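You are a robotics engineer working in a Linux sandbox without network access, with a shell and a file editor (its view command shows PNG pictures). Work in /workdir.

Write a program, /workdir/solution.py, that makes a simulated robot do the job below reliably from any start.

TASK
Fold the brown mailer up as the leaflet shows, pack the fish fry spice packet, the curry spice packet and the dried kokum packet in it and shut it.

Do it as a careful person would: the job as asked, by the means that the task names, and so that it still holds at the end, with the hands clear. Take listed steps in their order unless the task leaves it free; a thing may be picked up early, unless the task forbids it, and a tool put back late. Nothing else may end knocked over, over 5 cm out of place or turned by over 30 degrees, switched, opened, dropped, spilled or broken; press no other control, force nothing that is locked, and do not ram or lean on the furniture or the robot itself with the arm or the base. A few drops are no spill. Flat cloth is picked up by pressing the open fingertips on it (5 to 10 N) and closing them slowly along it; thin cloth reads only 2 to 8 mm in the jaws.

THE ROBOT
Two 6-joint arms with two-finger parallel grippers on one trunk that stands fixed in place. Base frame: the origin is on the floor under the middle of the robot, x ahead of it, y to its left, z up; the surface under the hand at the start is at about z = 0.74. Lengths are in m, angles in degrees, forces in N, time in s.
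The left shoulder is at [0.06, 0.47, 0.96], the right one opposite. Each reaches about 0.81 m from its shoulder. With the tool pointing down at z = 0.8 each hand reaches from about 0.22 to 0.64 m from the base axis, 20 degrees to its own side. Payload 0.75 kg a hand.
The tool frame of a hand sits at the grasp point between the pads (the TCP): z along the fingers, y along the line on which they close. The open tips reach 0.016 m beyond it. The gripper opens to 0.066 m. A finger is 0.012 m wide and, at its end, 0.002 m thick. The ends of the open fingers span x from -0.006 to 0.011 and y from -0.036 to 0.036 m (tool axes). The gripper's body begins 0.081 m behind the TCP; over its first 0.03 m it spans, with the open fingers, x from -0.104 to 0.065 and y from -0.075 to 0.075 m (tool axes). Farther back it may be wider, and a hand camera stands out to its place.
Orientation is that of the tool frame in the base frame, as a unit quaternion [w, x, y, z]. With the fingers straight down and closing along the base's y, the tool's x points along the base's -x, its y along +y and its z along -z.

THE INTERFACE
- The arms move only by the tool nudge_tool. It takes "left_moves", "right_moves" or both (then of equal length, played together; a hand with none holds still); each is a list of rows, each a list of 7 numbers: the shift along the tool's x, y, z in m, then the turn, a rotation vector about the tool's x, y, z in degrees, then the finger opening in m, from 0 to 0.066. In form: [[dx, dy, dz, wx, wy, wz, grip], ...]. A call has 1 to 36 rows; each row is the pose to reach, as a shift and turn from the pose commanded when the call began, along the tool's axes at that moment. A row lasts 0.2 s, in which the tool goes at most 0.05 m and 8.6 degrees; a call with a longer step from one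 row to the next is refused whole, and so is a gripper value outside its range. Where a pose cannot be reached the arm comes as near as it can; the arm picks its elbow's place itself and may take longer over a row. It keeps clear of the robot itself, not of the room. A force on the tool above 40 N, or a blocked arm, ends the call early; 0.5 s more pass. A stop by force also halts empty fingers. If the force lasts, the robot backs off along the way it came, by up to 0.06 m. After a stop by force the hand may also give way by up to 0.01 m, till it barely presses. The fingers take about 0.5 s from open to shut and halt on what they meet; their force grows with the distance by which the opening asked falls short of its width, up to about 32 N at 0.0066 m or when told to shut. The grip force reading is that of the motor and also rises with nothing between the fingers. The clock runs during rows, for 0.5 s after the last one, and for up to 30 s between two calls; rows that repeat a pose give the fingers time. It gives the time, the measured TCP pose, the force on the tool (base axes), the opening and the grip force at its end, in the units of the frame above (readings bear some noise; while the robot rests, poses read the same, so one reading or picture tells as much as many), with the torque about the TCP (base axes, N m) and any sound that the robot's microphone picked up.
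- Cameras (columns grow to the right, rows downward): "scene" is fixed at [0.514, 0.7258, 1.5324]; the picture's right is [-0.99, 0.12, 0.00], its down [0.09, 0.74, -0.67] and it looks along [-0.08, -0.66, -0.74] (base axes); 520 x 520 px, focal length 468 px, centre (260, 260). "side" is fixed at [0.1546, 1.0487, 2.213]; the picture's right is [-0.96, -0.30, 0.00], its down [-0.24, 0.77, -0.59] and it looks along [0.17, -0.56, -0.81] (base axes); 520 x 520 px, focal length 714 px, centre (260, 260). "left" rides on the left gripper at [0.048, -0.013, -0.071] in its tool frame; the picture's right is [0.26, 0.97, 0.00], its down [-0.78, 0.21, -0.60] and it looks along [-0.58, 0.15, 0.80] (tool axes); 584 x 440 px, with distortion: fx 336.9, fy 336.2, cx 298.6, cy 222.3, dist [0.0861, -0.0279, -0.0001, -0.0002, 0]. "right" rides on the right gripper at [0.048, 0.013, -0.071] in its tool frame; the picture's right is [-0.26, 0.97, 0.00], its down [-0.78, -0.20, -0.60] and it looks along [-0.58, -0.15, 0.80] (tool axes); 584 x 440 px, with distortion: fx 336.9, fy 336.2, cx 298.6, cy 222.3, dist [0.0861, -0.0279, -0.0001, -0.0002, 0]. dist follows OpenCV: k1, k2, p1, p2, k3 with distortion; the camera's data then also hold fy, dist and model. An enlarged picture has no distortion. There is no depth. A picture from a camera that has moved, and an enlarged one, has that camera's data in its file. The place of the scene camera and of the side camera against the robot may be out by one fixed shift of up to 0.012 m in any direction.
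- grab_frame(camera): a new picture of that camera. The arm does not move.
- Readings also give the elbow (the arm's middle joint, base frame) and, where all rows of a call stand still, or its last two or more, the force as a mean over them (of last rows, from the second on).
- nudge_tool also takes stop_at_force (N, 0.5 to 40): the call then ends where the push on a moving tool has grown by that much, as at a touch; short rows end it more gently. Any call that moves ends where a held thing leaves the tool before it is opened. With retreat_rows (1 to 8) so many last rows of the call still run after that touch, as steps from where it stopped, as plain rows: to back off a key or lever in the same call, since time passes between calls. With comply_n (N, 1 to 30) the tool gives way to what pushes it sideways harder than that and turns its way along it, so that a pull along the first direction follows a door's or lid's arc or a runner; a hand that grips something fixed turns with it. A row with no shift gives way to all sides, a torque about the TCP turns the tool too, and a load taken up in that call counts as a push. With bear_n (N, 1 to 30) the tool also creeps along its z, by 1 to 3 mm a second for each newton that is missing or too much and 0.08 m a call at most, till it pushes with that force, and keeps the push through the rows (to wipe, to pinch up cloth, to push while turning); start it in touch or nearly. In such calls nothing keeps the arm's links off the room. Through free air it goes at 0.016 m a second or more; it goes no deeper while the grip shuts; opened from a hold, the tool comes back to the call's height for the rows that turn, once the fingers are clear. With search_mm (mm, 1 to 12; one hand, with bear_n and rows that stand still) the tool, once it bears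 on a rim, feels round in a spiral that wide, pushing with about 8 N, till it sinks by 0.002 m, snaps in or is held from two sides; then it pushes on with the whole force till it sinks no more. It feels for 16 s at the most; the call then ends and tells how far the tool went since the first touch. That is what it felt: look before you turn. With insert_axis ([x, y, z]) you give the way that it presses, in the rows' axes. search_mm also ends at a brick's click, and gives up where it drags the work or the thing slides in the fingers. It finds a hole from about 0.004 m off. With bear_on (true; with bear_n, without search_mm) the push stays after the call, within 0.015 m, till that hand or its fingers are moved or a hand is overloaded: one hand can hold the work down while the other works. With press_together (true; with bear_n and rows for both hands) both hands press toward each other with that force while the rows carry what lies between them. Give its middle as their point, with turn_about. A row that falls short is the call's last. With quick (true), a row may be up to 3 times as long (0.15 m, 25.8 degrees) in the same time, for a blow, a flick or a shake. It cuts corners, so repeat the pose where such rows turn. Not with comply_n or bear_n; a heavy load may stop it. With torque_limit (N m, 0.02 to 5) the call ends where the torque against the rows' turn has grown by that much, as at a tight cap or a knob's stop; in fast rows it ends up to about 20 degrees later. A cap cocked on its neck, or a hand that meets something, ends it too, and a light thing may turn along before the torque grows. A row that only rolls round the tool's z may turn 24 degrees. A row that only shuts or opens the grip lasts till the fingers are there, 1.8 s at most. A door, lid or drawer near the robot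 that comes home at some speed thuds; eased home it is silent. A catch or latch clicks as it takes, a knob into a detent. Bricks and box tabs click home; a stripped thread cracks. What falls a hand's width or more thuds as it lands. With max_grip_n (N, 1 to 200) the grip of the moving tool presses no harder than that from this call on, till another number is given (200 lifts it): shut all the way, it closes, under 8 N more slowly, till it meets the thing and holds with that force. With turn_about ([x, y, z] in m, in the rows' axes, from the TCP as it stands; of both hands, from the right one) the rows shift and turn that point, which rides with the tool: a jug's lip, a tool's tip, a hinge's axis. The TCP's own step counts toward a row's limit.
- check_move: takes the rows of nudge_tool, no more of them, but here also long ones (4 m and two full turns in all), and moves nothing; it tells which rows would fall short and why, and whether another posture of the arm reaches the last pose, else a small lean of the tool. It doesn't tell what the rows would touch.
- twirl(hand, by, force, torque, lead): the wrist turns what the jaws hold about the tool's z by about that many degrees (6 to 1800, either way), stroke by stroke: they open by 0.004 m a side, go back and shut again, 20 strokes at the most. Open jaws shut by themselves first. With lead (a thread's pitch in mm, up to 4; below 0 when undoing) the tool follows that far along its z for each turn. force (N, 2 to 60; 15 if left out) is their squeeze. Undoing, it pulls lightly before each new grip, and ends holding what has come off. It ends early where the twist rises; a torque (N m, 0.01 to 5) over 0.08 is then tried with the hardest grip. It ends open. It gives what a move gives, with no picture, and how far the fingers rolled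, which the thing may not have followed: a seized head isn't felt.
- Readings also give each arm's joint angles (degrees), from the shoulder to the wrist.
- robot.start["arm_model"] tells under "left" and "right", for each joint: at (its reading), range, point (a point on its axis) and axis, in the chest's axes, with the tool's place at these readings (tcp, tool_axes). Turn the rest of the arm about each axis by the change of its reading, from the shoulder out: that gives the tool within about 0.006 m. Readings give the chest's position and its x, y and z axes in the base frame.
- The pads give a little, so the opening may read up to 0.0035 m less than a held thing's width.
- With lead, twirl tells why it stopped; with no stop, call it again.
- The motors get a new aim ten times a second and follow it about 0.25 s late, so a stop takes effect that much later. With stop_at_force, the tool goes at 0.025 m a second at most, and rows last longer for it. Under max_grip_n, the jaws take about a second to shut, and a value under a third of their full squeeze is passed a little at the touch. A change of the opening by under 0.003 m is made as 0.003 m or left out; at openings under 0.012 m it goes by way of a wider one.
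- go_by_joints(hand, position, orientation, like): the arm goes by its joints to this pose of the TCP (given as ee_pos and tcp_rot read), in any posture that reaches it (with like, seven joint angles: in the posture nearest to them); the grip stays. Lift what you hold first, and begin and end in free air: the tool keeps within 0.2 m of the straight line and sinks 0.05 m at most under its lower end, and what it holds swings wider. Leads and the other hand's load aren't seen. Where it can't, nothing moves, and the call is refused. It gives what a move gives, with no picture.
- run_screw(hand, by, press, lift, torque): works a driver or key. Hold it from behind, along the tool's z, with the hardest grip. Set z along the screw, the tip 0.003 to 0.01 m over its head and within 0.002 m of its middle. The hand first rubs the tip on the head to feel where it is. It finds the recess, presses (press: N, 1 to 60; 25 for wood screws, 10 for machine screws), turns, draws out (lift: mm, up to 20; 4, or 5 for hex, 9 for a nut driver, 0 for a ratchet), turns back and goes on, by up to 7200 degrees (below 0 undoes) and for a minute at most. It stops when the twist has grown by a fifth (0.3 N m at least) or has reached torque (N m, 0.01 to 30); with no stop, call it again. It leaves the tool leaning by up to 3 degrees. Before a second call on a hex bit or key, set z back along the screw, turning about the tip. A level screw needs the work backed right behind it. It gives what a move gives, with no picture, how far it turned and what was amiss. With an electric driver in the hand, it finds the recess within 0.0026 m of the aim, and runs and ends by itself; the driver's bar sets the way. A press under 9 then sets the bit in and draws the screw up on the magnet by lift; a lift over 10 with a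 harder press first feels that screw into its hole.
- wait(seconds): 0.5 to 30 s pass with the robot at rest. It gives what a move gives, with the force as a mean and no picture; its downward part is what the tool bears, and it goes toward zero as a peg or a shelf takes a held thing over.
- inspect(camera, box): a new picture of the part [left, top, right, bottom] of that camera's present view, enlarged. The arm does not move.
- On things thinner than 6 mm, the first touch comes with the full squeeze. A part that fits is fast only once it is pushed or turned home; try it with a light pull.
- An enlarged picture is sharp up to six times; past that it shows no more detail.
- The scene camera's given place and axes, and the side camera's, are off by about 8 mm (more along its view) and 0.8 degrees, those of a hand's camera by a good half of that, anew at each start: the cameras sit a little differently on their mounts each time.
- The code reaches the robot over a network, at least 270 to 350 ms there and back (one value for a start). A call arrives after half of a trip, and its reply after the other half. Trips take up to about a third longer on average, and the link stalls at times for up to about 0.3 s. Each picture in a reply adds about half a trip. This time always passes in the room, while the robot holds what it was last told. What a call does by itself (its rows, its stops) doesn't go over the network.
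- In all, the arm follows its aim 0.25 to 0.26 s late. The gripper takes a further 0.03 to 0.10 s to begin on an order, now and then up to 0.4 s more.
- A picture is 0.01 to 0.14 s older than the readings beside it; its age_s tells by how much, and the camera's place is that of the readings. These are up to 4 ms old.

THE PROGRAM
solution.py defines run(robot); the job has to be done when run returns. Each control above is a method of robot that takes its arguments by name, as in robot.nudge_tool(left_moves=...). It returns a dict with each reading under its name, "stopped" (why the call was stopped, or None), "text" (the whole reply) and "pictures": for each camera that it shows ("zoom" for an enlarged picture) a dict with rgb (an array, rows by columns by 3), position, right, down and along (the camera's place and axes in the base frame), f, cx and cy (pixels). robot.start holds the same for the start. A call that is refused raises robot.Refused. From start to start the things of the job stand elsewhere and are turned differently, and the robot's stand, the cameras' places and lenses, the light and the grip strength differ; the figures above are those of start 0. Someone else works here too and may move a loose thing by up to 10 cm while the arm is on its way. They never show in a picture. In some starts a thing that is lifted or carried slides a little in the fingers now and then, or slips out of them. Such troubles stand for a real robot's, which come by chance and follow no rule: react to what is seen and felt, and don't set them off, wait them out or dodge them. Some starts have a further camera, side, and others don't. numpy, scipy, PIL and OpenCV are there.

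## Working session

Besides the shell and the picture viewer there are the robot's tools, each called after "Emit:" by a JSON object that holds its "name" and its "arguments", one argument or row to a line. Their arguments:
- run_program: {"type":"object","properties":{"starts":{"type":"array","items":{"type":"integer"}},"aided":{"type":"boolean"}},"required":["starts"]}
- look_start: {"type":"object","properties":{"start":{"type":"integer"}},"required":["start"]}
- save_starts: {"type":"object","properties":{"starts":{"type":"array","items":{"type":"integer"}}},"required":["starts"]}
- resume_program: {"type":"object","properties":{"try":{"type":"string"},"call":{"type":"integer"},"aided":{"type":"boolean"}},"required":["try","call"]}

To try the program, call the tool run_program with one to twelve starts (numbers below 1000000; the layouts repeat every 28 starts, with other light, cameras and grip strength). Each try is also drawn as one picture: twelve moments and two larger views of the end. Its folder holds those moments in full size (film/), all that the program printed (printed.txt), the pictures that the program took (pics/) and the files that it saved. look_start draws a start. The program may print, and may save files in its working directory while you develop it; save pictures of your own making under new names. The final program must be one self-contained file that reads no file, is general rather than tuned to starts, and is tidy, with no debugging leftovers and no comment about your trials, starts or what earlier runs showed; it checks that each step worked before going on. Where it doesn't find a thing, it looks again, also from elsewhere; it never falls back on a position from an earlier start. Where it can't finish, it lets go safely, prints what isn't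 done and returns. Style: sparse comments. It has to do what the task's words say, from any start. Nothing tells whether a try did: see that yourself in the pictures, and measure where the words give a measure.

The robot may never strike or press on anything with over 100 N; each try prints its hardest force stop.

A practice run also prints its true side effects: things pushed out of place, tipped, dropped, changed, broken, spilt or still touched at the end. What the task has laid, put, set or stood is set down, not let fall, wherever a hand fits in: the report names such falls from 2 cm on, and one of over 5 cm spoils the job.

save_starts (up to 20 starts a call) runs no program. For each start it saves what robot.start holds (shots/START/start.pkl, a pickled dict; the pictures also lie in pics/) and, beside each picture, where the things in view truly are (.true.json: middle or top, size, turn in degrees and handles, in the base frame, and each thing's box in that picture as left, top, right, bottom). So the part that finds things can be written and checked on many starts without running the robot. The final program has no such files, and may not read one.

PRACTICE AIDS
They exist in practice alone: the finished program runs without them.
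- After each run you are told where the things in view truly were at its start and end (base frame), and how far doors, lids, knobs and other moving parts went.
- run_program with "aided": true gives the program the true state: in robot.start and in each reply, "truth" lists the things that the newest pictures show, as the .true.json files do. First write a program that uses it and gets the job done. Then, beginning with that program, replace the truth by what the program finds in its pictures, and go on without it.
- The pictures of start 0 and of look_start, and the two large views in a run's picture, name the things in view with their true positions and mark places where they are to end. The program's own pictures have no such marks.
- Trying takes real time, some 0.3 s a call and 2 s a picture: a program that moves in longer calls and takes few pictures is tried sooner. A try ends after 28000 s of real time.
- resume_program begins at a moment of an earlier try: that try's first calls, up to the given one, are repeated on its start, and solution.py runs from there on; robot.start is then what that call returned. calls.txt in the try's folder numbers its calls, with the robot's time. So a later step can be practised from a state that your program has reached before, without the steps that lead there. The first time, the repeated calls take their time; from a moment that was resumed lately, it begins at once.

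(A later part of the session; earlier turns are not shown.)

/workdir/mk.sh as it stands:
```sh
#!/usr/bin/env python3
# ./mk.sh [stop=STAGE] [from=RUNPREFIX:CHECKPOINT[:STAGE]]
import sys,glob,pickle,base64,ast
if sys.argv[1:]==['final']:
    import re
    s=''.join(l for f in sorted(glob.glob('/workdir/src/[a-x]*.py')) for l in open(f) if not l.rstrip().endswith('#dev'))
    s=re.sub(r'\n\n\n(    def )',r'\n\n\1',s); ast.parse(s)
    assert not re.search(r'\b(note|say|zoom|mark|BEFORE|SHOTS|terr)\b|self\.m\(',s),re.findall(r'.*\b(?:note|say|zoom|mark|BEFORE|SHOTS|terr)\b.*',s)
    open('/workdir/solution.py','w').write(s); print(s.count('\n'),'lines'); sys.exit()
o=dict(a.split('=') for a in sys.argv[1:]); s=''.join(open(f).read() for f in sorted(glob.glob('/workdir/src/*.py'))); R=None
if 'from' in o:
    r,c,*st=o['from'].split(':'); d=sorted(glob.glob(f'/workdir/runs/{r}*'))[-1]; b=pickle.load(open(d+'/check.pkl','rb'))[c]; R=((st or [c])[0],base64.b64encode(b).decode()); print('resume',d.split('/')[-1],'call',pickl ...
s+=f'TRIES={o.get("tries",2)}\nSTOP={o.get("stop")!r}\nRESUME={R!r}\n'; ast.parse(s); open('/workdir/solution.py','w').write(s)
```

```bash
cd /workdir && sed -n 430,851p src/m_steps.py; cat src/n_run.py
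```

```text
        arm.go(hover, push=push(3.5, 0), step=0.012)
        self.m(arm, 'hover')  #dev
        arm.go(self.fork(arm, upper + offset, 0.091 + offset, 0.081), push=push(4, 4), step=0.002)
        self.m(arm, 'landed')  #dev
        for lower in (0.0925 + offset, 0.0955 + offset):
            arm.go(self.fork(arm, 0.1 + offset, lower, 0.08), push=push(4, 5), step=0.001, turn=2)
            self.m(arm, 'closed')  #dev
            arm.go(self.fork(arm, 0.1 + offset, lower, 0.075), push=push(7, 24), step=0.0008, dwell=0.4)
            self.m(arm, 'pressed')  #dev
            if self.rig.clicks or arm.tip(1)[2] < TABLE + 0.07:
                break
        arm.go(hover, step=0.004)
        arm.go(self.astride(arm, 0.09, 0.06, 0.05, -1), step=0.012)

    def m(self, arm, t):  #dev
        R = rot_z(-self.scene.pose[2]); o = self.place([0, 0, 0])  #dev
        self.mark('%s up %s low %s F %s click %d' % (t, (R @ (arm.tip(1) - o) * 1e3).round(1), (R @ (arm.tip(-1) - o) * 1e3).round(1), arm.force().round(), self.rig.clicks))  #dev

    def latch(self, arm):
        """Work a rolled wall's tab into its slot, until it clicks."""
        self.rig.clicks = 0
        for upper in (0.103, 0.105, 0.101, 0.104, 0.102, 0.106, 0.1):
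            self.press_home(arm, upper, self.drag_home(arm))
            if self.rig.clicks:
                angles = {'out': 89.7, 'top': 90, 'in': 89.5, 'fe': 89.5, 'be': 89.5}
                self.scene.lock(front=89.7, back=90, **{arm.name[0] + name: angle for name, angle in angles.items()})
                return
        raise Trouble(f'the {arm.name} side wall does not latch')

    def side_states(self, arm):
        """How a side flap may stand when the work on it has broken off."""
        names = [arm.name[0] + name for name in ('out', 'top', 'in')]
        states = np.array([(0, 0, 0), (0, 6, 10), (28, 8, 6), (48, 30, 20), (48, 25, 72), (50, 46, 62), (90, 75, 105)])
        unlike = np.abs(states - [self.scene.angles[name] for name in names]).sum(1)
        return dict(zip(names, states[np.argsort(-unlike)].T))

    def left_side(self):
        arm, self.doubts = self.left, self.side_states(self.left)
        self.look(arm, (0, 0.16, 0.02), -60, 40, 0.28, **self.doubts)
        if sum(self.scene.angles[name] for name in self.doubts) < 8:
            self.lift_flap(['ltop', 'lin'], (-0.026, 0.2555), 0.0757, 41, 8)
        self.roll_over(arm, *(self.under(arm, *point) for point in (
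            (0.275, 0.07), (0.27, 0.02), (0.262, 0.005), (0.247, 0.005), (0.235, 0.012), (0.222, 0.04))))

    def left_latch(self):
        self.latch(self.left)
        self.left.go(self.left.shifted(UP * 0.04), self.left.shifted(self.towards(self.left, (0, 0.04, 0.06))))
        self.right.go(self.right.shifted(grip=0.03))
        self.right.go(self.right.shifted(-0.09 * self.right.aim[1][:, 2]))

    def take_wall(self):
        """Take the mailer by its finished left wall."""
        arm = self.left
        self.look(arm, (0, 0, 0.03), -70, 35, 0.3)
        arm.travel(self.astride(arm, 0.1, 0.11, 0.036))
        arm.go(self.astride(arm, 0.1, 0.04, 0.036), step=0.015)
        arm.go(self.astride(arm, 0.1, 0.04), dwell=0.4)
        self.mark('wall held %.1f' % (arm.width() * 1e3))  #dev
        if not 0.005 < arm.width() < 0.013:
            raise Trouble('the left wall is not in the grip')
        self.held = arm.read()[0] - arm.aim[0]
        self.carry(self.scene.pose)

    def carry(self, goal, tip=0):
        """Move the mailer by its left wall to goal, and stand it there or tip it on its left edge."""
        arm, start, edge = self.left, self.scene.pose, np.array([0, 0.1045, 0])
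        turn = rot([-np.radians(tip), 0, 0])
        point = edge + turn @ ([-0.018, 0.1, 0.04] - edge) + UP * self.held[2]
        path = []
        for pose in np.linspace(start, goal, 4)[1:]:
            self.scene.expect_pose(pose)
            path.append(self.at(arm, point, turn @ rot_y(-6) @ tool(-90, 0, -90)))
        if tip or np.any(goal != start):
            arm.go(*[(p + UP * 0.002, *rest) for p, *rest in path], step=0.015, turn=3, dwell=0.2)
        if not tip:
            arm.go(path[-1], push=-UP * 8, step=0.002)
        self.mark('carried')  #dev

    def put_home(self):
        """Bring the mailer, by its left wall, to where both hands reach it well."""
        if not self.near(self.HOME, 2):
            self.right.travel(self.park(self.right))
            if not self.left.push.any():
                self.take_wall()
            self.carry(self.HOME)
            self.left.go(self.left.shifted(grip=0.036))
            self.leave(self.left, height=0.07)
            self.look(self.left, (0, -0.04, 0.04), -80, 40, 0.3)

    def raise_right(self):
        """Tip the mailer so that a finger gets under its right flap, and bend that up."""
        arm = self.right
        self.look(arm, (0, 0.13, 0.02), -80, 55, 0.27)
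        self.carry(self.scene.pose, 12)
        arm.travel(self.under(arm, 0.28, 0.08))
        arm.go(*(self.under(arm, *point) for point in ((0.265, 0.024), (0.232, 0.022), (0.228, 0.046))), step=0.012)
        self.mark('under')  #dev
        self.carry(self.scene.pose)
        path = self.rolling(arm, (30, 14, 42, 0, 0.03), (45, 25, 42, 0, 0.03), (60, 45, 42, 0, 0.03))
        arm.go(*path, step=0.012, dwell=0.6)
        self.mark('raised')  #dev
        arm.go(*path[1::-1], self.under(arm, 0.27, 0.08), step=0.02)
        self.scene.expect(8, rtop=2, rin=15)
        self.look(arm, (0, 0.14, 0.04), -40, 50, 0.28, rout=(0, 30))
        if self.scene.angles['rout'] > 10:
            self.folded.add('rout')

    def right_ears(self):
        if 'rout' not in self.folded:
            self.take_wall()
            self.carry(np.array([0.375, 0.24, -4]))
            self.look(self.right, (0, 0.09, 0.03), -70, 55, 0.25)
            self.fold_ears(self.right, (0, 0.09, 0.03), -70, 55, 0.25)

    def right_flap(self):
        self.doubts = self.side_states(self.right)
        for _ in range(3):
            if 'rout' not in self.folded:
                self.raise_right()
        if 'rout' not in self.folded:
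            raise Trouble('the right flap stays flat on the table')

    def hold_wall(self, arm, *view, **guesses):
        """Hook a finger over a finished side wall and press on it."""
        ahead = -0.027 if arm.name[0] + 'wing' in self.folded else -0.012
        self.hold(arm, (ahead, 0.085, 0.073), (-75, 55, 0), *view, force=12, **guesses)

    def right_side(self):
        self.doubts = self.side_states(self.right)
        self.put_home()
        self.hold_wall(self.left, (0, 0.1, 0.04), -40, 45, 0.28, **self.doubts)
        now = self.scene.angles
        (p, axes, grip), = self.rolling(self.right, (min(now['rout'], 35), min(now['rtop'] + now['rin'], 20), 42, 0, 0.03))
        self.roll_over(self.right, *((p + self.towards(self.right, (0, y, z)), axes, grip) for y, z in ((0.07, 0.07), (0.015, 0), (0, 0))))

    def right_latch(self):
        self.latch(self.right)
        self.left.go(self.left.aim, push=-UP * 24, dwell=0.6)
        self.mark('firm')  #dev
        self.leave(self.left, self.right, height=0.07)
        zoom(self)  #dev

    def glance(self, point, *view):
        """Look at a part of the table with the right hand and remember the packets there."""
        self.right.travel(self.right.viewing(np.array(point), *view))
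        self.scene.snap(self.right)
        fits = {name: self.scene.packet(name, TABLE + 0.012) for name in PACKETS if name not in self.packed}
        self.spots.update({name: spot for name, (spot, share) in fits.items()
                           if share > (0.7 if name in self.spots else 0.45)})
        note('glance', *['%s %.2f %s' % (k[:4], s, '' if x is None else terr(k, x)) for k, (x, s) in fits.items()])  #dev
        return fits

    def handling(self, spot):
        """Heading, tilt and pose for taking a packet, and the pose for laying it in; None where the hand cannot get at it.

        The fingers do not fit down to the mailer's floor, so a low packet is held near one end and set on the other.
        """
        arm, floor = self.right, 2 * HALF + PACKET[2] * len(self.packed)
        x, y, _ = self.local(spot[:3])
        if -0.13 < x < 0.2 and y > -0.17:
            return None
        options = []
        for heading, end, lean, extra in product((spot[3], spot[3] + 180), (1, -1), range(14, 32, 3), (0, 0.008, 0.016, 0.022)):
            height = max(0.038, floor + 0.0065) + extra
            pitch = np.degrees(np.arcsin((height - floor - 0.0065) / 0.078))
            tilt, along = lean - end * pitch, end * (0.028 if pitch > 1 else 0.01)
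            tips = (spot[:3] + rot_z(heading) @ [along, 0, -0.001], self.place((0, along, height)))
            take, lay = ((tip - axes @ TIP, axes, 0.0)
                         for tip, axes in zip(tips, (tool(heading, tilt), tool(self.scene.pose[2] + 90, lean))))
            joints = [arm.solve(p + UP * z, axes) for (p, axes, _), rise in ((take, 0.05), (lay, 0.1)) for z in (0, rise)]
            if all(q is not None and q[2] > 28 for q in joints) and tilt < 42 and take[0][0] - 0.11 * take[1][0, 2] > 0.255:
                cost = abs(tilt) + lean + 3000 * extra + 0.1 * abs(joints[0][5] - joints[2][5]) + 6 * max(0, 24 - joints[1][4])
                options.append((cost, heading, tilt, take, lay))
        return min(options, key=lambda option: option[0])[1:] if options else None

    def locate(self, name):
        """Find a packet, and measure it from close by with the hand turned as for taking it."""
        for overview in ((0.47, -0.24), (0.36, -0.2), (0.5, -0.4), (0.56, -0.1), (0.33, -0.42), (0.4, 0.05)):
            if name not in self.spots:
                self.glance((*overview, TABLE), 30, 27, 0.42)
            for slant, least in ((27, 0.68), (12, 0.68), (40, 0.68), (27, 0.55)):
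                if name not in self.spots:
                    break
                guess = self.spots[name]
                heading, tilt = (self.handling(guess) or (30, 20))[:2]
                spot, share = self.glance(guess[:3], heading, min(tilt + slant, 70), 0.23)[name]
                if share > least and np.linalg.norm(spot[:2] - guess[:2]) < 0.03:
                    del self.spots[name]
                    return spot
            self.spots.pop(name, None)
        raise Trouble(f'the {name} packet is not to be seen')

    def pull(self, spot):
        """Drag a packet with a fingertip to the nearest place where it can be taken."""
        arm, ways = self.right, [rot_z(heading)[:, 0] for heading in range(0, 360, 30)]
        for length in (0.012, 0.025, 0.04, 0.06, 0.1):
            good = [way for way in ways if self.handling(spot + np.r_[way * length, 0])]
            if good:
                break
        else:
            raise Trouble('a packet is out of reach')
        way = max(good, key=lambda way: way @ sum(good))
        pose = arm.pointing(spot[:3] + UP * PACKET[2] / 2)
        arm.travel((pose[0] + UP * 0.06, *pose[1:]))
        self.press({arm: pose}, 5)
        arm.go(arm.shifted(way * (length + 0.018)), push=2.5 * way - 5 * UP, step=0.008)
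        self.leave(arm)

    def take(self, pose):
        """Grasp a packet and lift it; tell whether it is held."""
        arm, (p, axes, _) = self.right, pose
        arm.travel((p - axes[:, 2] * 0.05, axes, OPEN))
        arm.go((p - axes[:, 2] * 0.018, axes, OPEN), step=0.015, dwell=0.2)
        arm.settle()
        arm.go((p, axes, OPEN), step=0.005)
        self.mark('down %s' % ((arm.read()[0] - pose[0]) @ axes * 1e3).round(1))  #dev
        if arm.read()[0][2] < p[2] + 0.005:
            arm.grip(0, 18)
        self.mark('gripped %.1f' % (arm.width() * 1e3))  #dev
        if not self.holding():
            arm.grip(OPEN)
        arm.go(arm.shifted(UP * 0.02), arm.shifted(UP * 0.065), step=0.02)
        return self.holding()

    def holding(self):
        return 0.048 < self.right.width() < 0.061

    def lay(self, pose):
        """Carry the held packet in from the right, past the lid, and set it down in the mailer."""
        arm, (p, axes, _) = self.right, pose
        above = p + UP * (TABLE + 0.13 - (p + axes @ TIP)[2])
        beside = above + self.towards(arm, (-0.01, 0.22, 0))
        arm.go(*arm.route((beside, axes, 0.0)), (above, axes, 0.0), step=0.045, turn=8.4)
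        if self.holding():
            arm.go((p + UP * 0.03, axes, 0.0), step=0.02)
            arm.settle()
            arm.go((p, axes, 0.0), step=0.006)
            self.mark('laid %s w %.1f' % (((arm.read()[0] - pose[0]) * 1e3).round(1), arm.width() * 1e3))  #dev
        arm.grip(0.061)
        arm.go((above, axes, 0.061), step=0.02)

    def inside(self, name):
        """Look into the mailer and tell whether the packet lies there."""
        self.look(self.right, (0, 0, 0.03), -80, 35, 0.27)
        spot, share = self.scene.packet(name, TABLE + 0.011 + PACKET[2] * len(self.packed))
        note('inside', name, share, '' if spot is None else terr(name, spot), tpack(name))  #dev
        return share > 0.3 and np.all(np.abs(self.local(spot[:3])) < [0.04, 0.07, 0.065])

    def pack(self):
        arm = self.right
        self.doubts, self.spots = {}, {}
        self.rig.travel({self.left: self.view(self.left, (0, 0.1, 0.03), -80, 50, 0.36),
                         arm: self.view(arm, (0, 0, 0.03), -80, 35, 0.27)})
        self.look(arm)
        self.put_home()
        waiting, postponed = [name for name in PACKETS if name not in self.packed], set()
        for _ in range(10):
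            name = waiting[0]
            arm.travel(self.view(arm, (0, 0.2, 0.03), -60, 30, 0.3))
            spot = self.locate(name)
            plan = self.handling(spot)
            if plan is None:
                if name in postponed or len(waiting) == 1:
                    self.pull(spot)
                else:
                    postponed.add(name)
                    waiting.append(waiting.pop(0))
                continue
            self.source = plan[2]
            if self.take(plan[2]):
                self.lay(plan[3])
            self.source = None
            if self.inside(name):
                self.packed.append(waiting.pop(0))
            if not waiting:
                zoom(self)  #dev
                return
        raise Trouble(f'the {waiting[0]} packet is not in the mailer')

    def fold_tuck(self):
        """Bend the tuck flap in, and leave the lid upright."""
        def by_tuck(*stations):
            return [self.by_flap('tuck', (0.264, 0.066), 0, 90, back=89, lid=lid, tuck=tuck) for lid, tuck in stations]

        self.doubts = dict(lid=(-30, 3, 25, 50, 90), tuck=(0, 70, 70, 65, 88))
        if self.scene.angles['lid'] < 15:
            self.put_home()
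        else:
            self.look(self.left, *self.LID_VIEW, trust=10, **self.doubts)
        for _ in range(4):
            lid, tuck = self.scene.angles['lid'], self.scene.angles['tuck']
            if tuck > 55 and (-8 < lid < 15 or lid > 60):
                return
            if not self.right.push.any():
                self.hold_wall(self.right, (0.08, 0.03, 0.13), -45, 65, 0.3)
                lid, tuck = self.scene.angles['lid'], self.scene.angles['tuck']
            if self.folded & {'lwing', 'rwing'}:
                self.lead(by_tuck((lid, tuck), (lid / 2, 75), (-2, 80)), 2, by_tuck((3, 70)))
            else:
                self.lead(by_tuck((lid, tuck), (lid + 10, max(tuck, 30)), (-8, max(tuck, 60)), (4, 95), (16, 130)), 3,
                          by_tuck((8, 100), (3, 75)))
            self.scene.expect(8, **{name: -5 for name in ('lwing', 'rwing') if name not in self.folded})
            self.look(self.left, (0.04, 0.03, 0.12), -55, 70, 0.3, lid=(lid, 3, 3, 3), tuck=(tuck, 45, 90, 72))
        raise Trouble('the tuck flap does not stay bent')

    def fold_wing(self, arm, other):
        name, view = arm.name[0] + 'wing', ((0.04, 0.05, 0.11), -55, 70, 0.28)
        self.doubts = {name: (0, 30, 70)}
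        if name not in self.folded and not other.push.any():
            self.hold_wall(other, *view)
        for _ in range(3):
            if name in self.folded:
                break
            now = self.scene.angles
            lid = max(now['lid'] + 4, 3)
            crease = on({**now, 'lid': lid}, 'lid', 0.172, 0.0924)
            if self.fold_in(arm, crease, rot_y(90 - now['back'] - lid), -1, (0.052, 0.036), -45):
                self.folded.add(name)
                self.scene.expect(2, **{name: 94, 'lid': lid - 4})
            else:
                self.scene.expect(8, lid=lid)
                self.look(arm, *view, **self.doubts)
        if name not in self.folded:
            raise Trouble(f'the {arm.name} wing does not fold in')
        if other.push.any():
            self.leave(other, height=0.03)

    def left_wing(self):
        self.fold_wing(self.left, self.right)

    def right_wing(self):
        self.fold_wing(self.right, self.left)
        self.right.travel(self.park(self.right))
        zoom(self)  #dev

    def ridge(self, lid, tuck, on_lid, on_tuck, gap=0.0):
        """Pose of the left hand with one fingertip on the lid's outer face and the other on the tuck flap's."""
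        angles = {'back': 89, 'lid': lid, 'tuck': tuck}
        a, b = (on(angles, name, 0.224 + x, 0.02, -0.003 - gap) for name, x in (('lid', -on_lid), ('tuck', on_tuck)))
        lean = rot_y(-np.degrees(np.arctan2(a[2] - b[2], a[0] - b[0]))) @ tool(-90, np.interp(lid, (0, 40), (35, 8)), 0)
        return self.at(self.left, a, lean, min(OPEN, np.linalg.norm(a - b)), 1)

    def on_lid(self, lid, turn):
        return self.at(self.left, on({'back': 89, 'lid': lid}, 'lid', 0.188, 0.02, -0.004), rot_y(turn) @ tool(-90, 8, 0), OPEN, 1)

    def lower_lid(self):
        """Bring the lid down with the tuck flap held well in, so that it passes behind the front wall."""
        arm, lid, tuck = self.left, self.scene.angles['lid'], self.scene.angles['tuck']
        p, axes, grip = self.ridge(lid, tuck, 0.02, 0.035, 0.007)
        arm.travel((p - 0.06 * axes[:, 2] + UP * 0.03, axes, grip))
        arm.go((p - 0.03 * axes[:, 2], axes, grip), (p, axes, grip), step=0.015)
        self.mark('astride')  #dev
        arm.go(*(self.ridge(*station) for station in ((15, tuck, 0.025, 0.036), (28, 95, 0.032, 0.038), (38, 116, 0.036, 0.038))),
               step=0.008, turn=5)
        self.mark('tuck in')  #dev
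        for station in ((50, 116, 0.036, 0.038), (66, 111, 0.036, 0.035)):
            arm.go(self.ridge(*station), push=-UP * 2.5, step=0.005)
            self.mark((station, (arm.read()[0] - arm.aim[0]).round(3)))  #dev

    def shut(self):
        arm, self.doubts = self.left, dict(lid=(3, 25, 50, 75, 90), tuck=(70, 70, 65, 95, 88))
        self.look(arm, (0.02, 0.05, 0.11), -65, 65, 0.28)
        if self.scene.angles['lid'] < 60:
            self.lower_lid()
        else:
            p, axes, grip = self.on_lid(73, -12)
            arm.travel((p + UP * 0.05, axes, grip))
        for station in ((73, -12), (82, 0), (91, 8)):
            arm.go(self.on_lid(*station), push=-UP * 3, step=0.006, turn=4)
            self.mark((station, (arm.read()[0] - arm.aim[0]).round(3)))  #dev
        arm.go(arm.aim, push=-UP * 10, dwell=2)
        self.mark('pressed %d' % self.rig.clicks)  #dev
        self.leave(arm)
        self.mark('left')  #dev
        self.scene.expect(5, lwing=92, rwing=92)
        self.look(arm, *self.LID_VIEW, trust=15, lid=(25, 50, 75, 90), tuck=(72, 60, 95, 90))
        zoom(self)  #dev
        if self.scene.angles['back'] + self.scene.angles['lid'] < 175:
            raise Trouble('the lid does not stay shut')

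    def withdraw(self):
        """Put back a packet that is still held, let go of the mailer and take both hands away."""
        if self.source and self.holding():
            p, axes, _ = self.source
            self.leave(self.right, height=max(0.005, TABLE + 0.15 - self.right.read()[0][2]))
            self.right.go(*self.right.route((p + UP * 0.06, axes, 0.0)), (p, axes, 0.0), step=0.02)
            self.right.grip(OPEN)
        self.source = None
        for arm in sorted((self.left, self.right), key=lambda arm: arm.push.any()):
            p, axes = arm.read()
            grip = min(OPEN, arm.width() + 0.02 * (arm.width() > 0.001))
            arm.go((p, axes, grip), dwell=0.4)
            if p[2] < TABLE + 0.2:
                back = p - 0.04 * axes[:, 2] + UP * 0.01
                arm.go((p + UP * 0.003, axes, grip), (back, axes, grip), (back + UP * 0.06, axes, grip), step=0.02)
        for arm in (self.left, self.right):
            arm.travel(self.park(arm))

    def take_stock(self):
        self.withdraw()
        self.look(self.left, (0.04, 0.03, 0.05), -60, 50, 0.34, **self.doubts)

    def carry_out(self, steps, tries=4):
        """Go through steps; after trouble, let go, see how things stand and go through them again."""
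        for tried in range(tries):
            try:
                if tried:
                    self.take_stock()
                for step in steps:
                    step(self)
                return
            except Trouble:
                if tried == tries - 1:
                    raise

    TASKS = {
        'find the mailer': (find,),
        'fold up the front, back and left walls': (back_wall, front_wall, hold_front, left_ears, left_side, left_latch),
        'fold up the right wall': (right_ears, right_flap, right_side, right_latch),
        'pack the packets': (pack,),
        'shut the lid': (fold_tuck, left_wing, right_wing, shut),
    }


def run(robot):
    job, tasks = Job(robot), list(Job.TASKS)
    try:
        while tasks:
            job.carry_out(Job.TASKS[tasks[0]])
            tasks.pop(0)
    except Exception as trouble:
        print(f'Not done: {"; ".join(tasks)}. Reason: {trouble}.')
    for _ in range(3):
        try:
            return job.withdraw()
        except Trouble as trouble:
            print(f'The hands are not clear yet: {trouble}.')
```

```bash
cd /workdir && cat src/z_dev.py src/d_packets.py; ./mk.sh tries=3; ls runs | tail -3
```

```text
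import pickle, sys, traceback, base64
np.set_printoptions(precision=4,suppress=True,linewidth=200)
LOG=open('log.txt','w'); NOTE=open('notes.txt','w'); SHOTS=[]; CALLS=[]; T={}; SEEN=[]; BEFORE=[]; CHECK={}
SHORT={'front wall':'front','back wall':'back','lid':'lid','tuck flap':'tuck'}
for _s in('left','right'): SHORT.update({f'{_s} {a}':_s[0]+b for a,b in(('front ear','fe'),('back ear','be'),('outer wall','out'),('wall top','top'),('inner wall','in'),('lid wing','wing'))})
KNOWN={'stopped','text','clock','chest position','chest axes','pictures','truth','stops so far'}
VARIANT=0
def say(*a): print(*a,file=LOG,flush=True)
def note(*a): say('##',*a); print(*a,file=NOTE,flush=True)
def absorb(r):
    if r.get('truth'): SEEN[:]=[]
    for t in r.get('truth') or []:
        n=t['name'].replace('brown mailer ',''); n=SHORT.get(n,n); T[n]=t; SEEN.append(n)
def tangles(): return ' '.join('%s=%.0f'%(n,T[n]['now']) for n in sorted(SEEN) if abs(T[n].get('now',0))>1.5)
def tframe():
    m=T['brown mailer']; return np.array([*m['centre'][:2],TABLE]),(m['yaw']+90+90)%180-90
def tbox(): return '%.0f %.0f %.0f %.0f/%.0f'%(*(np.array(T['brown mailer']['centre'])-[0,0,.7415])*1e3,tframe()[1],T['brown mailer'].get('tilt',0)) if 'brown mailer' in SEEN else ''
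def tfind(k): return next((t for n,t in T.items() if n.startswith(k) and n in SEEN),None)
def terr(k,x):
    t=tfind(k); return '?' if t is None else '%.0f %.0f %.0f %.0f'%(*(x[:3]-t['centre'])*1e3,(x[3]-t['yaw']+90)%180-90)
def tpack(k):
    t=tfind(k)
    if t is None or 'brown mailer' not in T: return ''
    c,y=tframe(); return 'in box %s yaw %.0f tilt %.0f'%((rot_z(-y)@(t['centre']-c)*1e3).round(),(t['yaw']-y)%180,t['tilt'])
class Spy:
    def __init__(s,robot): s.r=robot; s.start=robot.start; s.Refused=robot.Refused; s.last=robot.start; absorb(robot.start)
    def __getattr__(s,name):
        def call(**k):
            r=getattr(s.r,name)(**k); absorb(r); d={a:b for a,b in r.items() if a not in('pictures','text')}; d['call']=(name,k); CALLS.append(d)
            if 'left_ee_pos' in r: s.last=d
            for p in r.get('pictures',{}).values(): SHOTS.append(dict(cam=k.get('camera'),box=k.get('box'),pic=p,r={a:b for a,b in s.last.items() if a!='pictures'},n=len(CALLS),T={n:T[n] for n in SEEN}))
            return r
        return call
def _log(s,arms):
    r=s.state
    for a in arms: say(len(CALLS),'%.0fs'%r['clock'],a.name[0],(a.read()[0]*1e3).round().astype(int),((a.read()[0]-a.aim[0])*1e3).round().astype(int),'F',a.force().round().astype(int),'w%.1f'%(a.width()*1e3),r['stopped'] or '',*[f'{k}: {v}' for k,v in r.items() if k not in KNOWN and not k.startswith(('left','right'))],'|',tbox(),tangles())
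    for k,v in r.items():
        if 'out of reach' in k: note(len(CALLS),'REACH',k[:5],v[:150])
Rig.log=_log
def _mark(s,tag,cam=None):
    if cam: s.rig.robot.grab_frame(camera=cam)
    note(len(CALLS),tag,'|',tbox(),tangles())
Job.mark=_mark
def _report(s,arm):
    d=(s.pose-[*tframe()[0][:2],tframe()[1]])*[1e3,1e3,1] if 'brown mailer' in SEEN else s.pose*[1e3,1e3,1]; sd=np.sqrt(np.diag(s.cov))[33:]
    A=[f"{n}={a:.0f}"+(f"({T[n]['now']:.0f})" if n in SEEN else '')+('?'*int(e>3)) for (n,a),e in zip(s.angles.items(),sd) if abs(a)>2.5 or n in SEEN and abs(T[n]['now'])>2.5]
    note(len(CALLS),'look',arm.name[0],'/'.join(map(str,s.scores)),'%.0f %.0f %.1f'%tuple(d),*A)
Scene.report=_report
def zoom(job,cam='side',size=.22):
    P=job.pics; cam=cam if cam in P else 'scene'; c=P[cam]; d=job.place([0,0,.06])-c['position']; z=d@c['along']; u=c['f']*(d@c['right'])/z+c['cx']; v=c['f']*(d@c['down'])/z+c['cy']; w=min(250,c['f']*size/z)
    u=np.clip(u,w,520-w); v=np.clip(v,w,520-w); job.rig.robot.inspect(camera=cam,box=[int(u-w),int(v-w),int(u+w),int(v+w)])
def _plain(o): return {k:v for k,v in vars(o).items() if k not in('rig','scene','left','right','picture','mounted','robot','latest')}
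def checkpoint(j,name):
    st={k:v for k,v in j.rig.state.items() if k not in('pictures','text','truth','arm_model')}
    CHECK[name]=pickle.dumps(dict(n=len(CALLS),job=_plain(j),scene=_plain(j.scene),left=_plain(j.left),right=_plain(j.right),state=st,mounted=[a.name for a in j.scene.mounted]))
    pickle.dump(CHECK,open('check.pkl','wb')); note(len(CALLS),'%.0fs'%st['clock'],'>>',name)
WANT=dict(back_wall=dict(back=62),front_wall=dict(front=55),left_ears=dict(lfe=75,lbe=75),left_side=dict(lout=75),left_latch=dict(ltop=70,back=85),
          right_ears=dict(rfe=75,rbe=75),right_flap=dict(rout=8),right_side=dict(rout=75),right_latch=dict(rtop=70),fold_tuck=dict(tuck=50),left_wing=dict(lwing=85),right_wing=dict(rwing=85),shut=dict(lid=85,tuck=80))
def run(robot):
    try:
        spy=Spy(robot); skip=None; troubles=0
        if RESUME:
            c=pickle.loads(base64.b64decode(RESUME[1])); spy.start=spy.last=c['state']; j=Job(spy); skip=RESUME[0]; CALLS.extend([None]*c['n'])
            for o,k in((j,'job'),(j.scene,'scene'),(j.left,'left'),(j.right,'right')): vars(o).update(c[k])
            j.scene.mounted={getattr(j,h) for h in c['mounted']}
        else: j=Job(spy); j.pics={k:{a:b for a,b in p.items() if a!='rgb'} for k,p in robot.start['pictures'].items()}
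        for task,steps in Job.TASKS.items():
            again=''
            while True:
                try:
                    if again and task!='find the mailer': checkpoint(j,'trouble'+again); j.take_stock()
                    for f in steps:
                        if skip and f.__name__!=skip: continue
                        skip=None
                        checkpoint(j,f.__name__+again)
                        if f.__name__==STOP: return
                        f(j)
                        bad=[(n,T[n]['now']) for n,lo in WANT.get(f.__name__,{}).items() if n in SEEN and T[n]['now']<lo]
                        if bad: note('BAD',bad); zoom(j)
                        if j.rig.state['clock']>1500: raise Exception('too long')
                    break
                except Trouble as e:
                    note('TROUBLE',str(e)[:200],[(f.name,f.lineno) for f in traceback.extract_tb(e.__traceback__)][1:]); print('TROUBLE',e); zoom(j)
                    troubles+=1; again=str(troubles)
                    if troubles>TRIES: raise
        j.withdraw(); checkpoint(j,'end'); j.rig.robot.grab_frame(camera='scene'); note('END',tbox(),tangles())
    except Exception as e:
        note('FAILED',repr(e)[:200],[(f.name,f.lineno) for f in traceback.extract_tb(e.__traceback__)][1:]); print('FAILED',repr(e)[:100])
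    finally: pickle.dump(SHOTS,open('shots.pkl','wb')); pickle.dump(CALLS,open('log.pkl','wb')); pickle.dump(BEFORE,open('before.pkl','wb'))


# ---------------------------------------------------------------- the packets

PACKETS = {'fish fry': (1.15, 0.1), 'curry': (0.15, 1.6), 'dried kokum': (0.45, -0.6)}
PACKET = np.array([0.1, 0.056, 0.016])
CORNERS = np.array([(x, y, z) for x in (-0.5, 0.5) for y in (-0.5, 0.5) for z in (-0.5, 0.5)]) * PACKET


def packet_outlines(picture, name, strength):
    """Outline pixels of the largest patches that have a packet's colour."""
    chroma = -np.diff(picture.logs, axis=2)
    chroma -= np.median(chroma[picture.free > 0.5], 0)
    colour = np.array(PACKETS[name])
    along, aside = (chroma @ way / (colour @ colour) for way in (colour, colour[::-1] * [1, -1]))
    bright = picture.logs.max(2) > np.percentile(picture.light, 75) - 1.6
    mask = ((along > strength) & (np.abs(aside) < 0.4 * along) & bright).astype(np.uint8)
    mask = cv2.medianBlur(mask, 3)
    _, labels = cv2.connectedComponents(cv2.dilate(mask, np.ones((7, 7))))
    sizes = np.bincount(labels[mask > 0], minlength=1)
    for label in np.argsort(-sizes)[:3]:
        if sizes[label] > 150:
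            hull = cv2.convexHull(cv2.findNonZero(mask * (labels == label)))
            filled = cv2.fillConvexPoly(np.zeros_like(mask), hull, 1)
            yield cv2.findContours(filled, cv2.RETR_EXTERNAL, cv2.CHAIN_APPROX_NONE)[0][0][:, 0].astype(float)


def find_packet(picture, place, axes, name, height):
    """A flat-lying packet's (x, y, z, yaw) and the share of its outline that fits."""
    best = None, 0
    for outline in (*packet_outlines(picture, name, 0.45), *packet_outlines(picture, name, 0.22)):
        flat = first = (outline - picture.centre) / picture.focal
        for _ in range(3):
            flat = flat + first - (picture.pixels(np.c_[flat, np.ones(len(flat))]) - picture.centre) / picture.focal
        rays = np.c_[flat, np.ones(len(flat))] @ axes.T
        if rays[:, 2].max() > -0.2:
            continue
        ground = place + rays * ((height - place[2]) / rays[:, 2:])
        middle, sides, yaw = cv2.minAreaRect(ground[:, :2].astype(np.float32))
        if not (0.035 < max(sides) < 0.16 and 0.1 < middle[0] < 0.85 and abs(middle[1]) < 0.7):
            continue

        def misses(x):
            corners = picture.pixels((x[:3] + CORNERS @ rot_z(x[3]).T - place) @ axes)
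            hull = corners[cv2.convexHull(corners.astype(np.float32), returnPoints=False)[:, 0]]
            edges = np.roll(hull, -1, 0) - hull
            lengths = np.linalg.norm(edges, axis=1)
            normals = edges[:, ::-1] * [1, -1] / lengths[:, None]
            return ((outline[:, None] - hull) * normals).sum(2).max(1) + 1, np.abs(edges).max(1).sum()

        for turn in (yaw, yaw + 90):
            x = least_squares(lambda x: np.r_[misses(x)[0], np.full(30, (x[2] - height) / 0.01)], [*middle, height, turn],
                              x_scale=[0.001, 0.001, 0.002, 1], loss='cauchy', f_scale=1.5, max_nfev=30).x
            errors, perimeter = misses(x)
            share = (np.abs(errors) < 2.5).sum() / perimeter
            if share > best[1]:
                best = x, share
    return best
079_start27
079_start5
079_start7
```

Emit:
{"name": "run_program", "arguments": {
  "starts": [13,17,21,22,25,26,27,23,6,2],
  "aided": true
}}

```text
start 13: the program ran to its end; ended at 172 s after 98 calls; force stops 4, the hardest at 40 N; side effects: none; picture: runs/080_start13/film.png
truly, at the start (base frame, m): brown mailer middle [0.31, 0.157, 0.741], turned -105.0 degrees; fish fry spice packet middle [0.359, -0.209, 0.752], turned -75.0 degrees; brown mailer inside top [0.314, 0.156, 0.743], turned -105.0 degrees; curry spice packet middle [0.452, -0.19, 0.752], turned -82.0 degrees; dried kokum packet middle [0.545, -0.17, 0.752], turned -76.0 degrees; brown mailer back wall middle [0.395, 0.133, 0.741], turned to -0.0 degrees (shut 90.0, open 0.0); brown mailer lid middle [0.478, 0.11, 0.741], turned to -0.0 degrees (shut 90.0, open 0.0); brown mailer left back ear middle [0.426, 0.252, 0.741], turned to 0.0 degrees (shut 90.0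, open 0.0); brown mailer right back ear middle [0.36, 0.015, 0.741], turned to 0.0 degrees (shut 90.0, open 0.0); narrow parcel tray middle [0.452, -0.19, 0.745], turned -78.0 degrees; brown mailer left lid wing middle [0.509, 0.225, 0.741], turned to 0.0 degrees (shut 90.0, open 0.0); brown mailer right lid wing middle [0.445, -0.004, 0.741], turned to 0.0 degrees (shut 90.0, open 0.0); brown mailer left outer wall middle [0.347, 0.292, 0.741], turned to -0.0 degrees (shut 90.0, open 0.0); brown mailer right outer wall middle [0.272, 0.022, 0.741], turned to -0.0 degrees (shut 90.0, open 0.0); brown mailer front wall middle [0.225, 0.18, 0.741], turned to -0.0 degrees (shut 90.0, open 0.0); brown mailer tuck flap middle [0.558, 0.088, 0.741], turned to -0.0 degrees (shut 90.0, open 0.0)
truly, at the end (base frame, m): brown mailer middle [0.355, 0.239, 0.741], turned -85.0 degrees; fish fry spice packet middle [0.359, -0.209, 0.752], turned -75.0 degrees; brown mailer inside top [0.359, 0.239, 0.743], turned -85.0 degrees; curry spice packet middle [0.452, -0.19, 0.752], turned -82.0 degrees; dried kokum packet middle [0.545, -0.17, 0.752], turned -76.0 degrees; brown mailer right inner wall middle [0.372, 0.021, 0.742], turned to 0.2 degrees (shut 90.0, open 0.0); brown mailer right wall top middle [0.369, 0.06, 0.742], turned to -0.3 degrees (shut 90.0, open 0.0); brown mailer left back ear middle [0.424, 0.368, 0.764], turned to 0.1 degrees (shut 90.0, open 0.0); brown mailer right outer wall middle [0.366, 0.1, 0.742], turned to 0.0 degrees (shut 90.0, open 0.0); brown mailer left inner wall middle [0.338, 0.457, 0.742], turned to 0.1 degrees (shut 90.0, open 0.0); brown mailer left wall top middle [0.341, 0.418, 0.742], turned to -0.2 degrees (shut 90.0, open 0.0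); brown mailer left outer wall middle [0.344, 0.379, 0.742], turned to 0.1 degrees (shut 90.0, open 0.0); brown mailer left lid wing middle [0.486, 0.367, 0.825], turned to 18.9 degrees (shut 90.0, open 0.0); brown mailer right front ear middle [0.278, 0.11, 0.742], turned to 0.0 degrees (shut 90.0, open 0.0); brown mailer right back ear middle [0.443, 0.123, 0.764], turned to 0.1 degrees (shut 90.0, open 0.0); brown mailer right lid wing middle [0.51, 0.132, 0.818], turned to 0.2 degrees (shut 90.0, open 0.0)
truly, parts that move: brown mailer back wall turns from 90 (shut) to 0 (open) degrees: -0 at the start, -0 to 91.2 on the way, 39 at the end; brown mailer lid turns from 90 (shut) to 0 (open) degrees: -0 at the start, -0.1 to 0.4 on the way, -0 at the end; brown mailer left back ear turns from 90 (shut) to 0 (open) degrees: 0 at the start, 0 to 0.1 on the way, 0.1 at the end; brown mailer right back ear turns from 90 (shut) to 0 (open) degrees: 0 at the start, -0.2 to 0.1 on the way, 0.1 at the end; brown mailer left lid wing turns from 90 (shut) to 0 (open) degrees: 0 at the start, -0.1 to 51.2 on the way, 18.9 at the end; brown mailer right lid wing turns from 90 (shut) to 0 (open) degrees: 0 at the start, 0 to 0.2 on the way, 0.2 at the end; brown mailer left outer wall turns from 90 (shut) to 0 (open) degrees: -0 at the start, -0 to 0.1 on the way, 0.1 at the end; brown mailer right outer wall turns from 90 (shut) to 0 (open) degrees: -0 at the start, -0 to 0.1 on the way, 0 at the end
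TROUBLE a move was cut short
TROUBLE a move was cut short
TROUBLE a move was cut short
TROUBLE a move was cut short
FAILED Trouble('a move was cut short')

start 17: the program ran to its end; ended at 749 s after 390 calls; force stops 1, the hardest at 40 N; side effects: none; picture: runs/080_start17/film.png
truly, at the start (base frame, m): brown mailer middle [0.309, 0.199, 0.741], turned -75.0 degrees; fish fry spice packet middle [0.572, -0.201, 0.752], turned 97.0 degrees; brown mailer inside top [0.313, 0.2, 0.743], turned -75.0 degrees; curry spice packet middle [0.477, -0.208, 0.752], turned 90.0 degrees; dried kokum packet middle [0.382, -0.214, 0.752], turned 96.0 degrees; brown mailer back wall middle [0.394, 0.222, 0.741], turned to -0.0 degrees (shut 90.0, open 0.0); brown mailer right back ear middle [0.424, 0.103, 0.741], turned to 0.0 degrees (shut 90.0, open 0.0); brown mailer lid middle [0.477, 0.244, 0.741], turned to -0.0 degrees (shut 90.0, open 0.0); brown mailer right outer wall middle [0.345, 0.064, 0.741], turned to -0.0 degrees (shut 90.0, open 0.0); brown mailer right lid wing middle [0.507, 0.129, 0.741], turned to 0.0 degrees (shut 90.0, open 0.0); brown mailer front wall middle [0.224, 0.177, 0.741], turned to -0.0 degrees (shut 90.0, open 0.0); brown mailer left back ear middle [0.361, 0.34, 0.741], turned to 0.0 degrees (shut 90.0, open 0.0); brown mailer right wall top middle [0.355, 0.026, 0.741], turned to 0.0 degrees (shut 90.0, open 0.0); brown mailer right front ear middle [0.257, 0.058, 0.741], turned to -0.0 degrees (shut 90.0, open 0.0); brown mailer left outer wall middle [0.273, 0.335, 0.741], turned to -0.0 degrees (shut 90.0, open 0.0); brown mailer left lid wing middle [0.446, 0.359, 0.741], turned to 0.0 degrees (shut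 90.0, open 0.0)
truly, at the end (base frame, m): brown mailer middle [0.321, 0.116, 0.741], turned -89.0 degrees; fish fry spice packet middle [0.321, 0.123, 0.751], turned 91.0 degrees; brown mailer inside top [0.325, 0.116, 0.743], turned -89.0 degrees; curry spice packet middle [0.321, 0.116, 0.767], turned 91.0 degrees; dried kokum packet middle [0.321, 0.117, 0.783], turned 91.0 degrees; brown mailer left wall top middle [0.319, 0.216, 0.814], turned to 94.6 degrees (shut 90.0, open 0.0); brown mailer left outer wall middle [0.319, 0.22, 0.778], turned to 89.7 degrees (shut 90.0, open 0.0); brown mailer left lid wing middle [0.322, 0.207, 0.786], turned to 92.7 degrees (shut 90.0, open 0.0); brown mailer left front ear middle [0.29, 0.216, 0.777], turned to 89.5 degrees (shut 90.0, open 0.0); brown mailer left inner wall middle [0.319, 0.212, 0.778], turned to 84.8 degrees (shut 90.0, open 0.0); brown mailer left back ear middle [0.347, 0.217, 0.776], turned to 89.5 degrees (shut 90.0, open 0.0); brown mailer right wall top middle [0.322, 0.016, 0.814], turned to 93.5 degrees (shut 90.0, open 0.0); narrow parcel tray middle [0.477, -0.208, 0.745], turned 94.0 degrees; brown mailer right outer wall middle [0.322, 0.013, 0.778], turned to 89.6 degrees (shut 90.0, open 0.0); brown mailer lid middle [0.321, 0.116, 0.812], turned to 91.5 degrees (shut 90.0, open 0.0); brown mailer right front ear middle [0.293, 0.016, 0.777], turned to 89.5 degrees (shut 90.0, open 0.0)
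truly, parts that move: brown mailer back wall turns from 90 (shut) to 0 (open) degrees: -0 at the start, -0 to 150.2 on the way, 91 at the end; brown mailer right back ear turns from 90 (shut) to 0 (open) degrees: 0 at the start, -38.3 to 172 on the way, 89.5 at the end; brown mailer lid turns from 90 (shut) to 0 (open) degrees: -0 at the start, -60.6 to 91.5 on the way, 91.5 at the end; brown mailer right outer wall turns from 90 (shut) to 0 (open) degrees: -0 at the start, -0.3 to 90.4 on the way, 89.6 at the end; brown mailer right lid wing turns from 90 (shut) to 0 (open) degrees: 0 at the start, -23 to 172 on the way, 93.5 at the end; brown mailer front wall turns from 90 (shut) to 0 (open) degrees: -0 at the start, -0 to 139.5 on the way, 89.3 at the end; brown mailer left back ear turns from 90 (shut) to 0 (open) degrees: 0 at the start, -40.3 to 172 on the way, 89.5 at the end; brown mailer right wall top turns from 90 (shut) to 0 (open) degrees: 0 at the start, -0.2 to 98.8 on the way, 93.5 at the end
TROUBLE a move was cut short

start 21: the program ran to its end; ended at 722 s after 377 calls; force stops 1, the hardest at 40 N; side effects: none; picture: runs/080_start21/film.png
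truly, at the start (base frame, m): brown mailer middle [0.273, 0.084, 0.741], turned -72.0 degrees; fish fry spice packet middle [0.565, -0.291, 0.752], turned 119.0 degrees; brown mailer inside top [0.277, 0.085, 0.743], turned -72.0 degrees; curry spice packet middle [0.479, -0.332, 0.752], turned 112.0 degrees; dried kokum packet middle [0.394, -0.374, 0.752], turned 118.0 degrees; narrow parcel tray middle [0.479, -0.332, 0.745], turned 116.0 degrees; brown mailer back wall middle [0.357, 0.112, 0.741], turned to -0.0 degrees (shut 90.0, open 0.0); brown mailer front wall middle [0.19, 0.057, 0.741], turned to -0.0 degrees (shut 90.0, open 0.0); brown mailer right outer wall middle [0.317, -0.049, 0.741], turned to -0.0 degrees (shut 90.0, open 0.0); brown mailer right back ear middle [0.394, -0.005, 0.741], turned to 0.0 degrees (shut 90.0, open 0.0); brown mailer right front ear middle [0.23, -0.06, 0.741], turned to -0.0 degrees (shut 90.0, open 0.0); brown mailer right wall top middle [0.33, -0.087, 0.741], turned to 0.0 degrees (shut 90.0, open 0.0); brown mailer right inner wall middle [0.342, -0.124, 0.741], turned to 0.0 degrees (shut 90.0, open 0.0); brown mailer left outer wall middle [0.229, 0.217, 0.741], turned to -0.0 degrees (shut 90.0, open 0.0); brown mailer lid middle [0.439, 0.139, 0.741], turned to -0.0 degrees (shut 90.0, open 0.0); brown mailer left back ear middle [0.317, 0.228, 0.741], turned to 0.0 degrees (shut 90.0, open 0.0)
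truly, at the end (base frame, m): brown mailer middle [0.315, 0.116, 0.741], turned -90.0 degrees; fish fry spice packet middle [0.316, 0.124, 0.751], turned 93.0 degrees; brown mailer inside top [0.319, 0.116, 0.743], turned -90.0 degrees; curry spice packet middle [0.315, 0.114, 0.767], turned 88.0 degrees; dried kokum packet middle [0.313, 0.115, 0.783], turned 89.0 degrees; brown mailer left wall top middle [0.315, 0.216, 0.814], turned to 93.5 degrees (shut 90.0, open 0.0); brown mailer left outer wall middle [0.315, 0.22, 0.778], turned to 89.6 degrees (shut 90.0, open 0.0); brown mailer left lid wing middle [0.317, 0.207, 0.786], turned to 93.3 degrees (shut 90.0, open 0.0); brown mailer left front ear middle [0.285, 0.216, 0.777], turned to 89.5 degrees (shut 90.0, open 0.0); brown mailer left inner wall middle [0.315, 0.213, 0.778], turned to 86.0 degrees (shut 90.0, open 0.0); brown mailer left back ear middle [0.343, 0.216, 0.776], turned to 89.5 degrees (shut 90.0, open 0.0); brown mailer right wall top middle [0.315, 0.016, 0.814], turned to 94.3 degrees (shut 90.0, open 0.0); brown mailer right outer wall middle [0.315, 0.013, 0.778], turned to 89.7 degrees (shut 90.0, open 0.0); brown mailer right front ear middle [0.285, 0.016, 0.777], turned to 89.5 degrees (shut 90.0, open 0.0); brown mailer right lid wing middle [0.317, 0.025, 0.786], turned to 92.9 degrees (shut 90.0, open 0.0); brown mailer right inner wall middle [0.315, 0.02, 0.778], turned to 85.1 degrees (shut 90.0, open 0.0)
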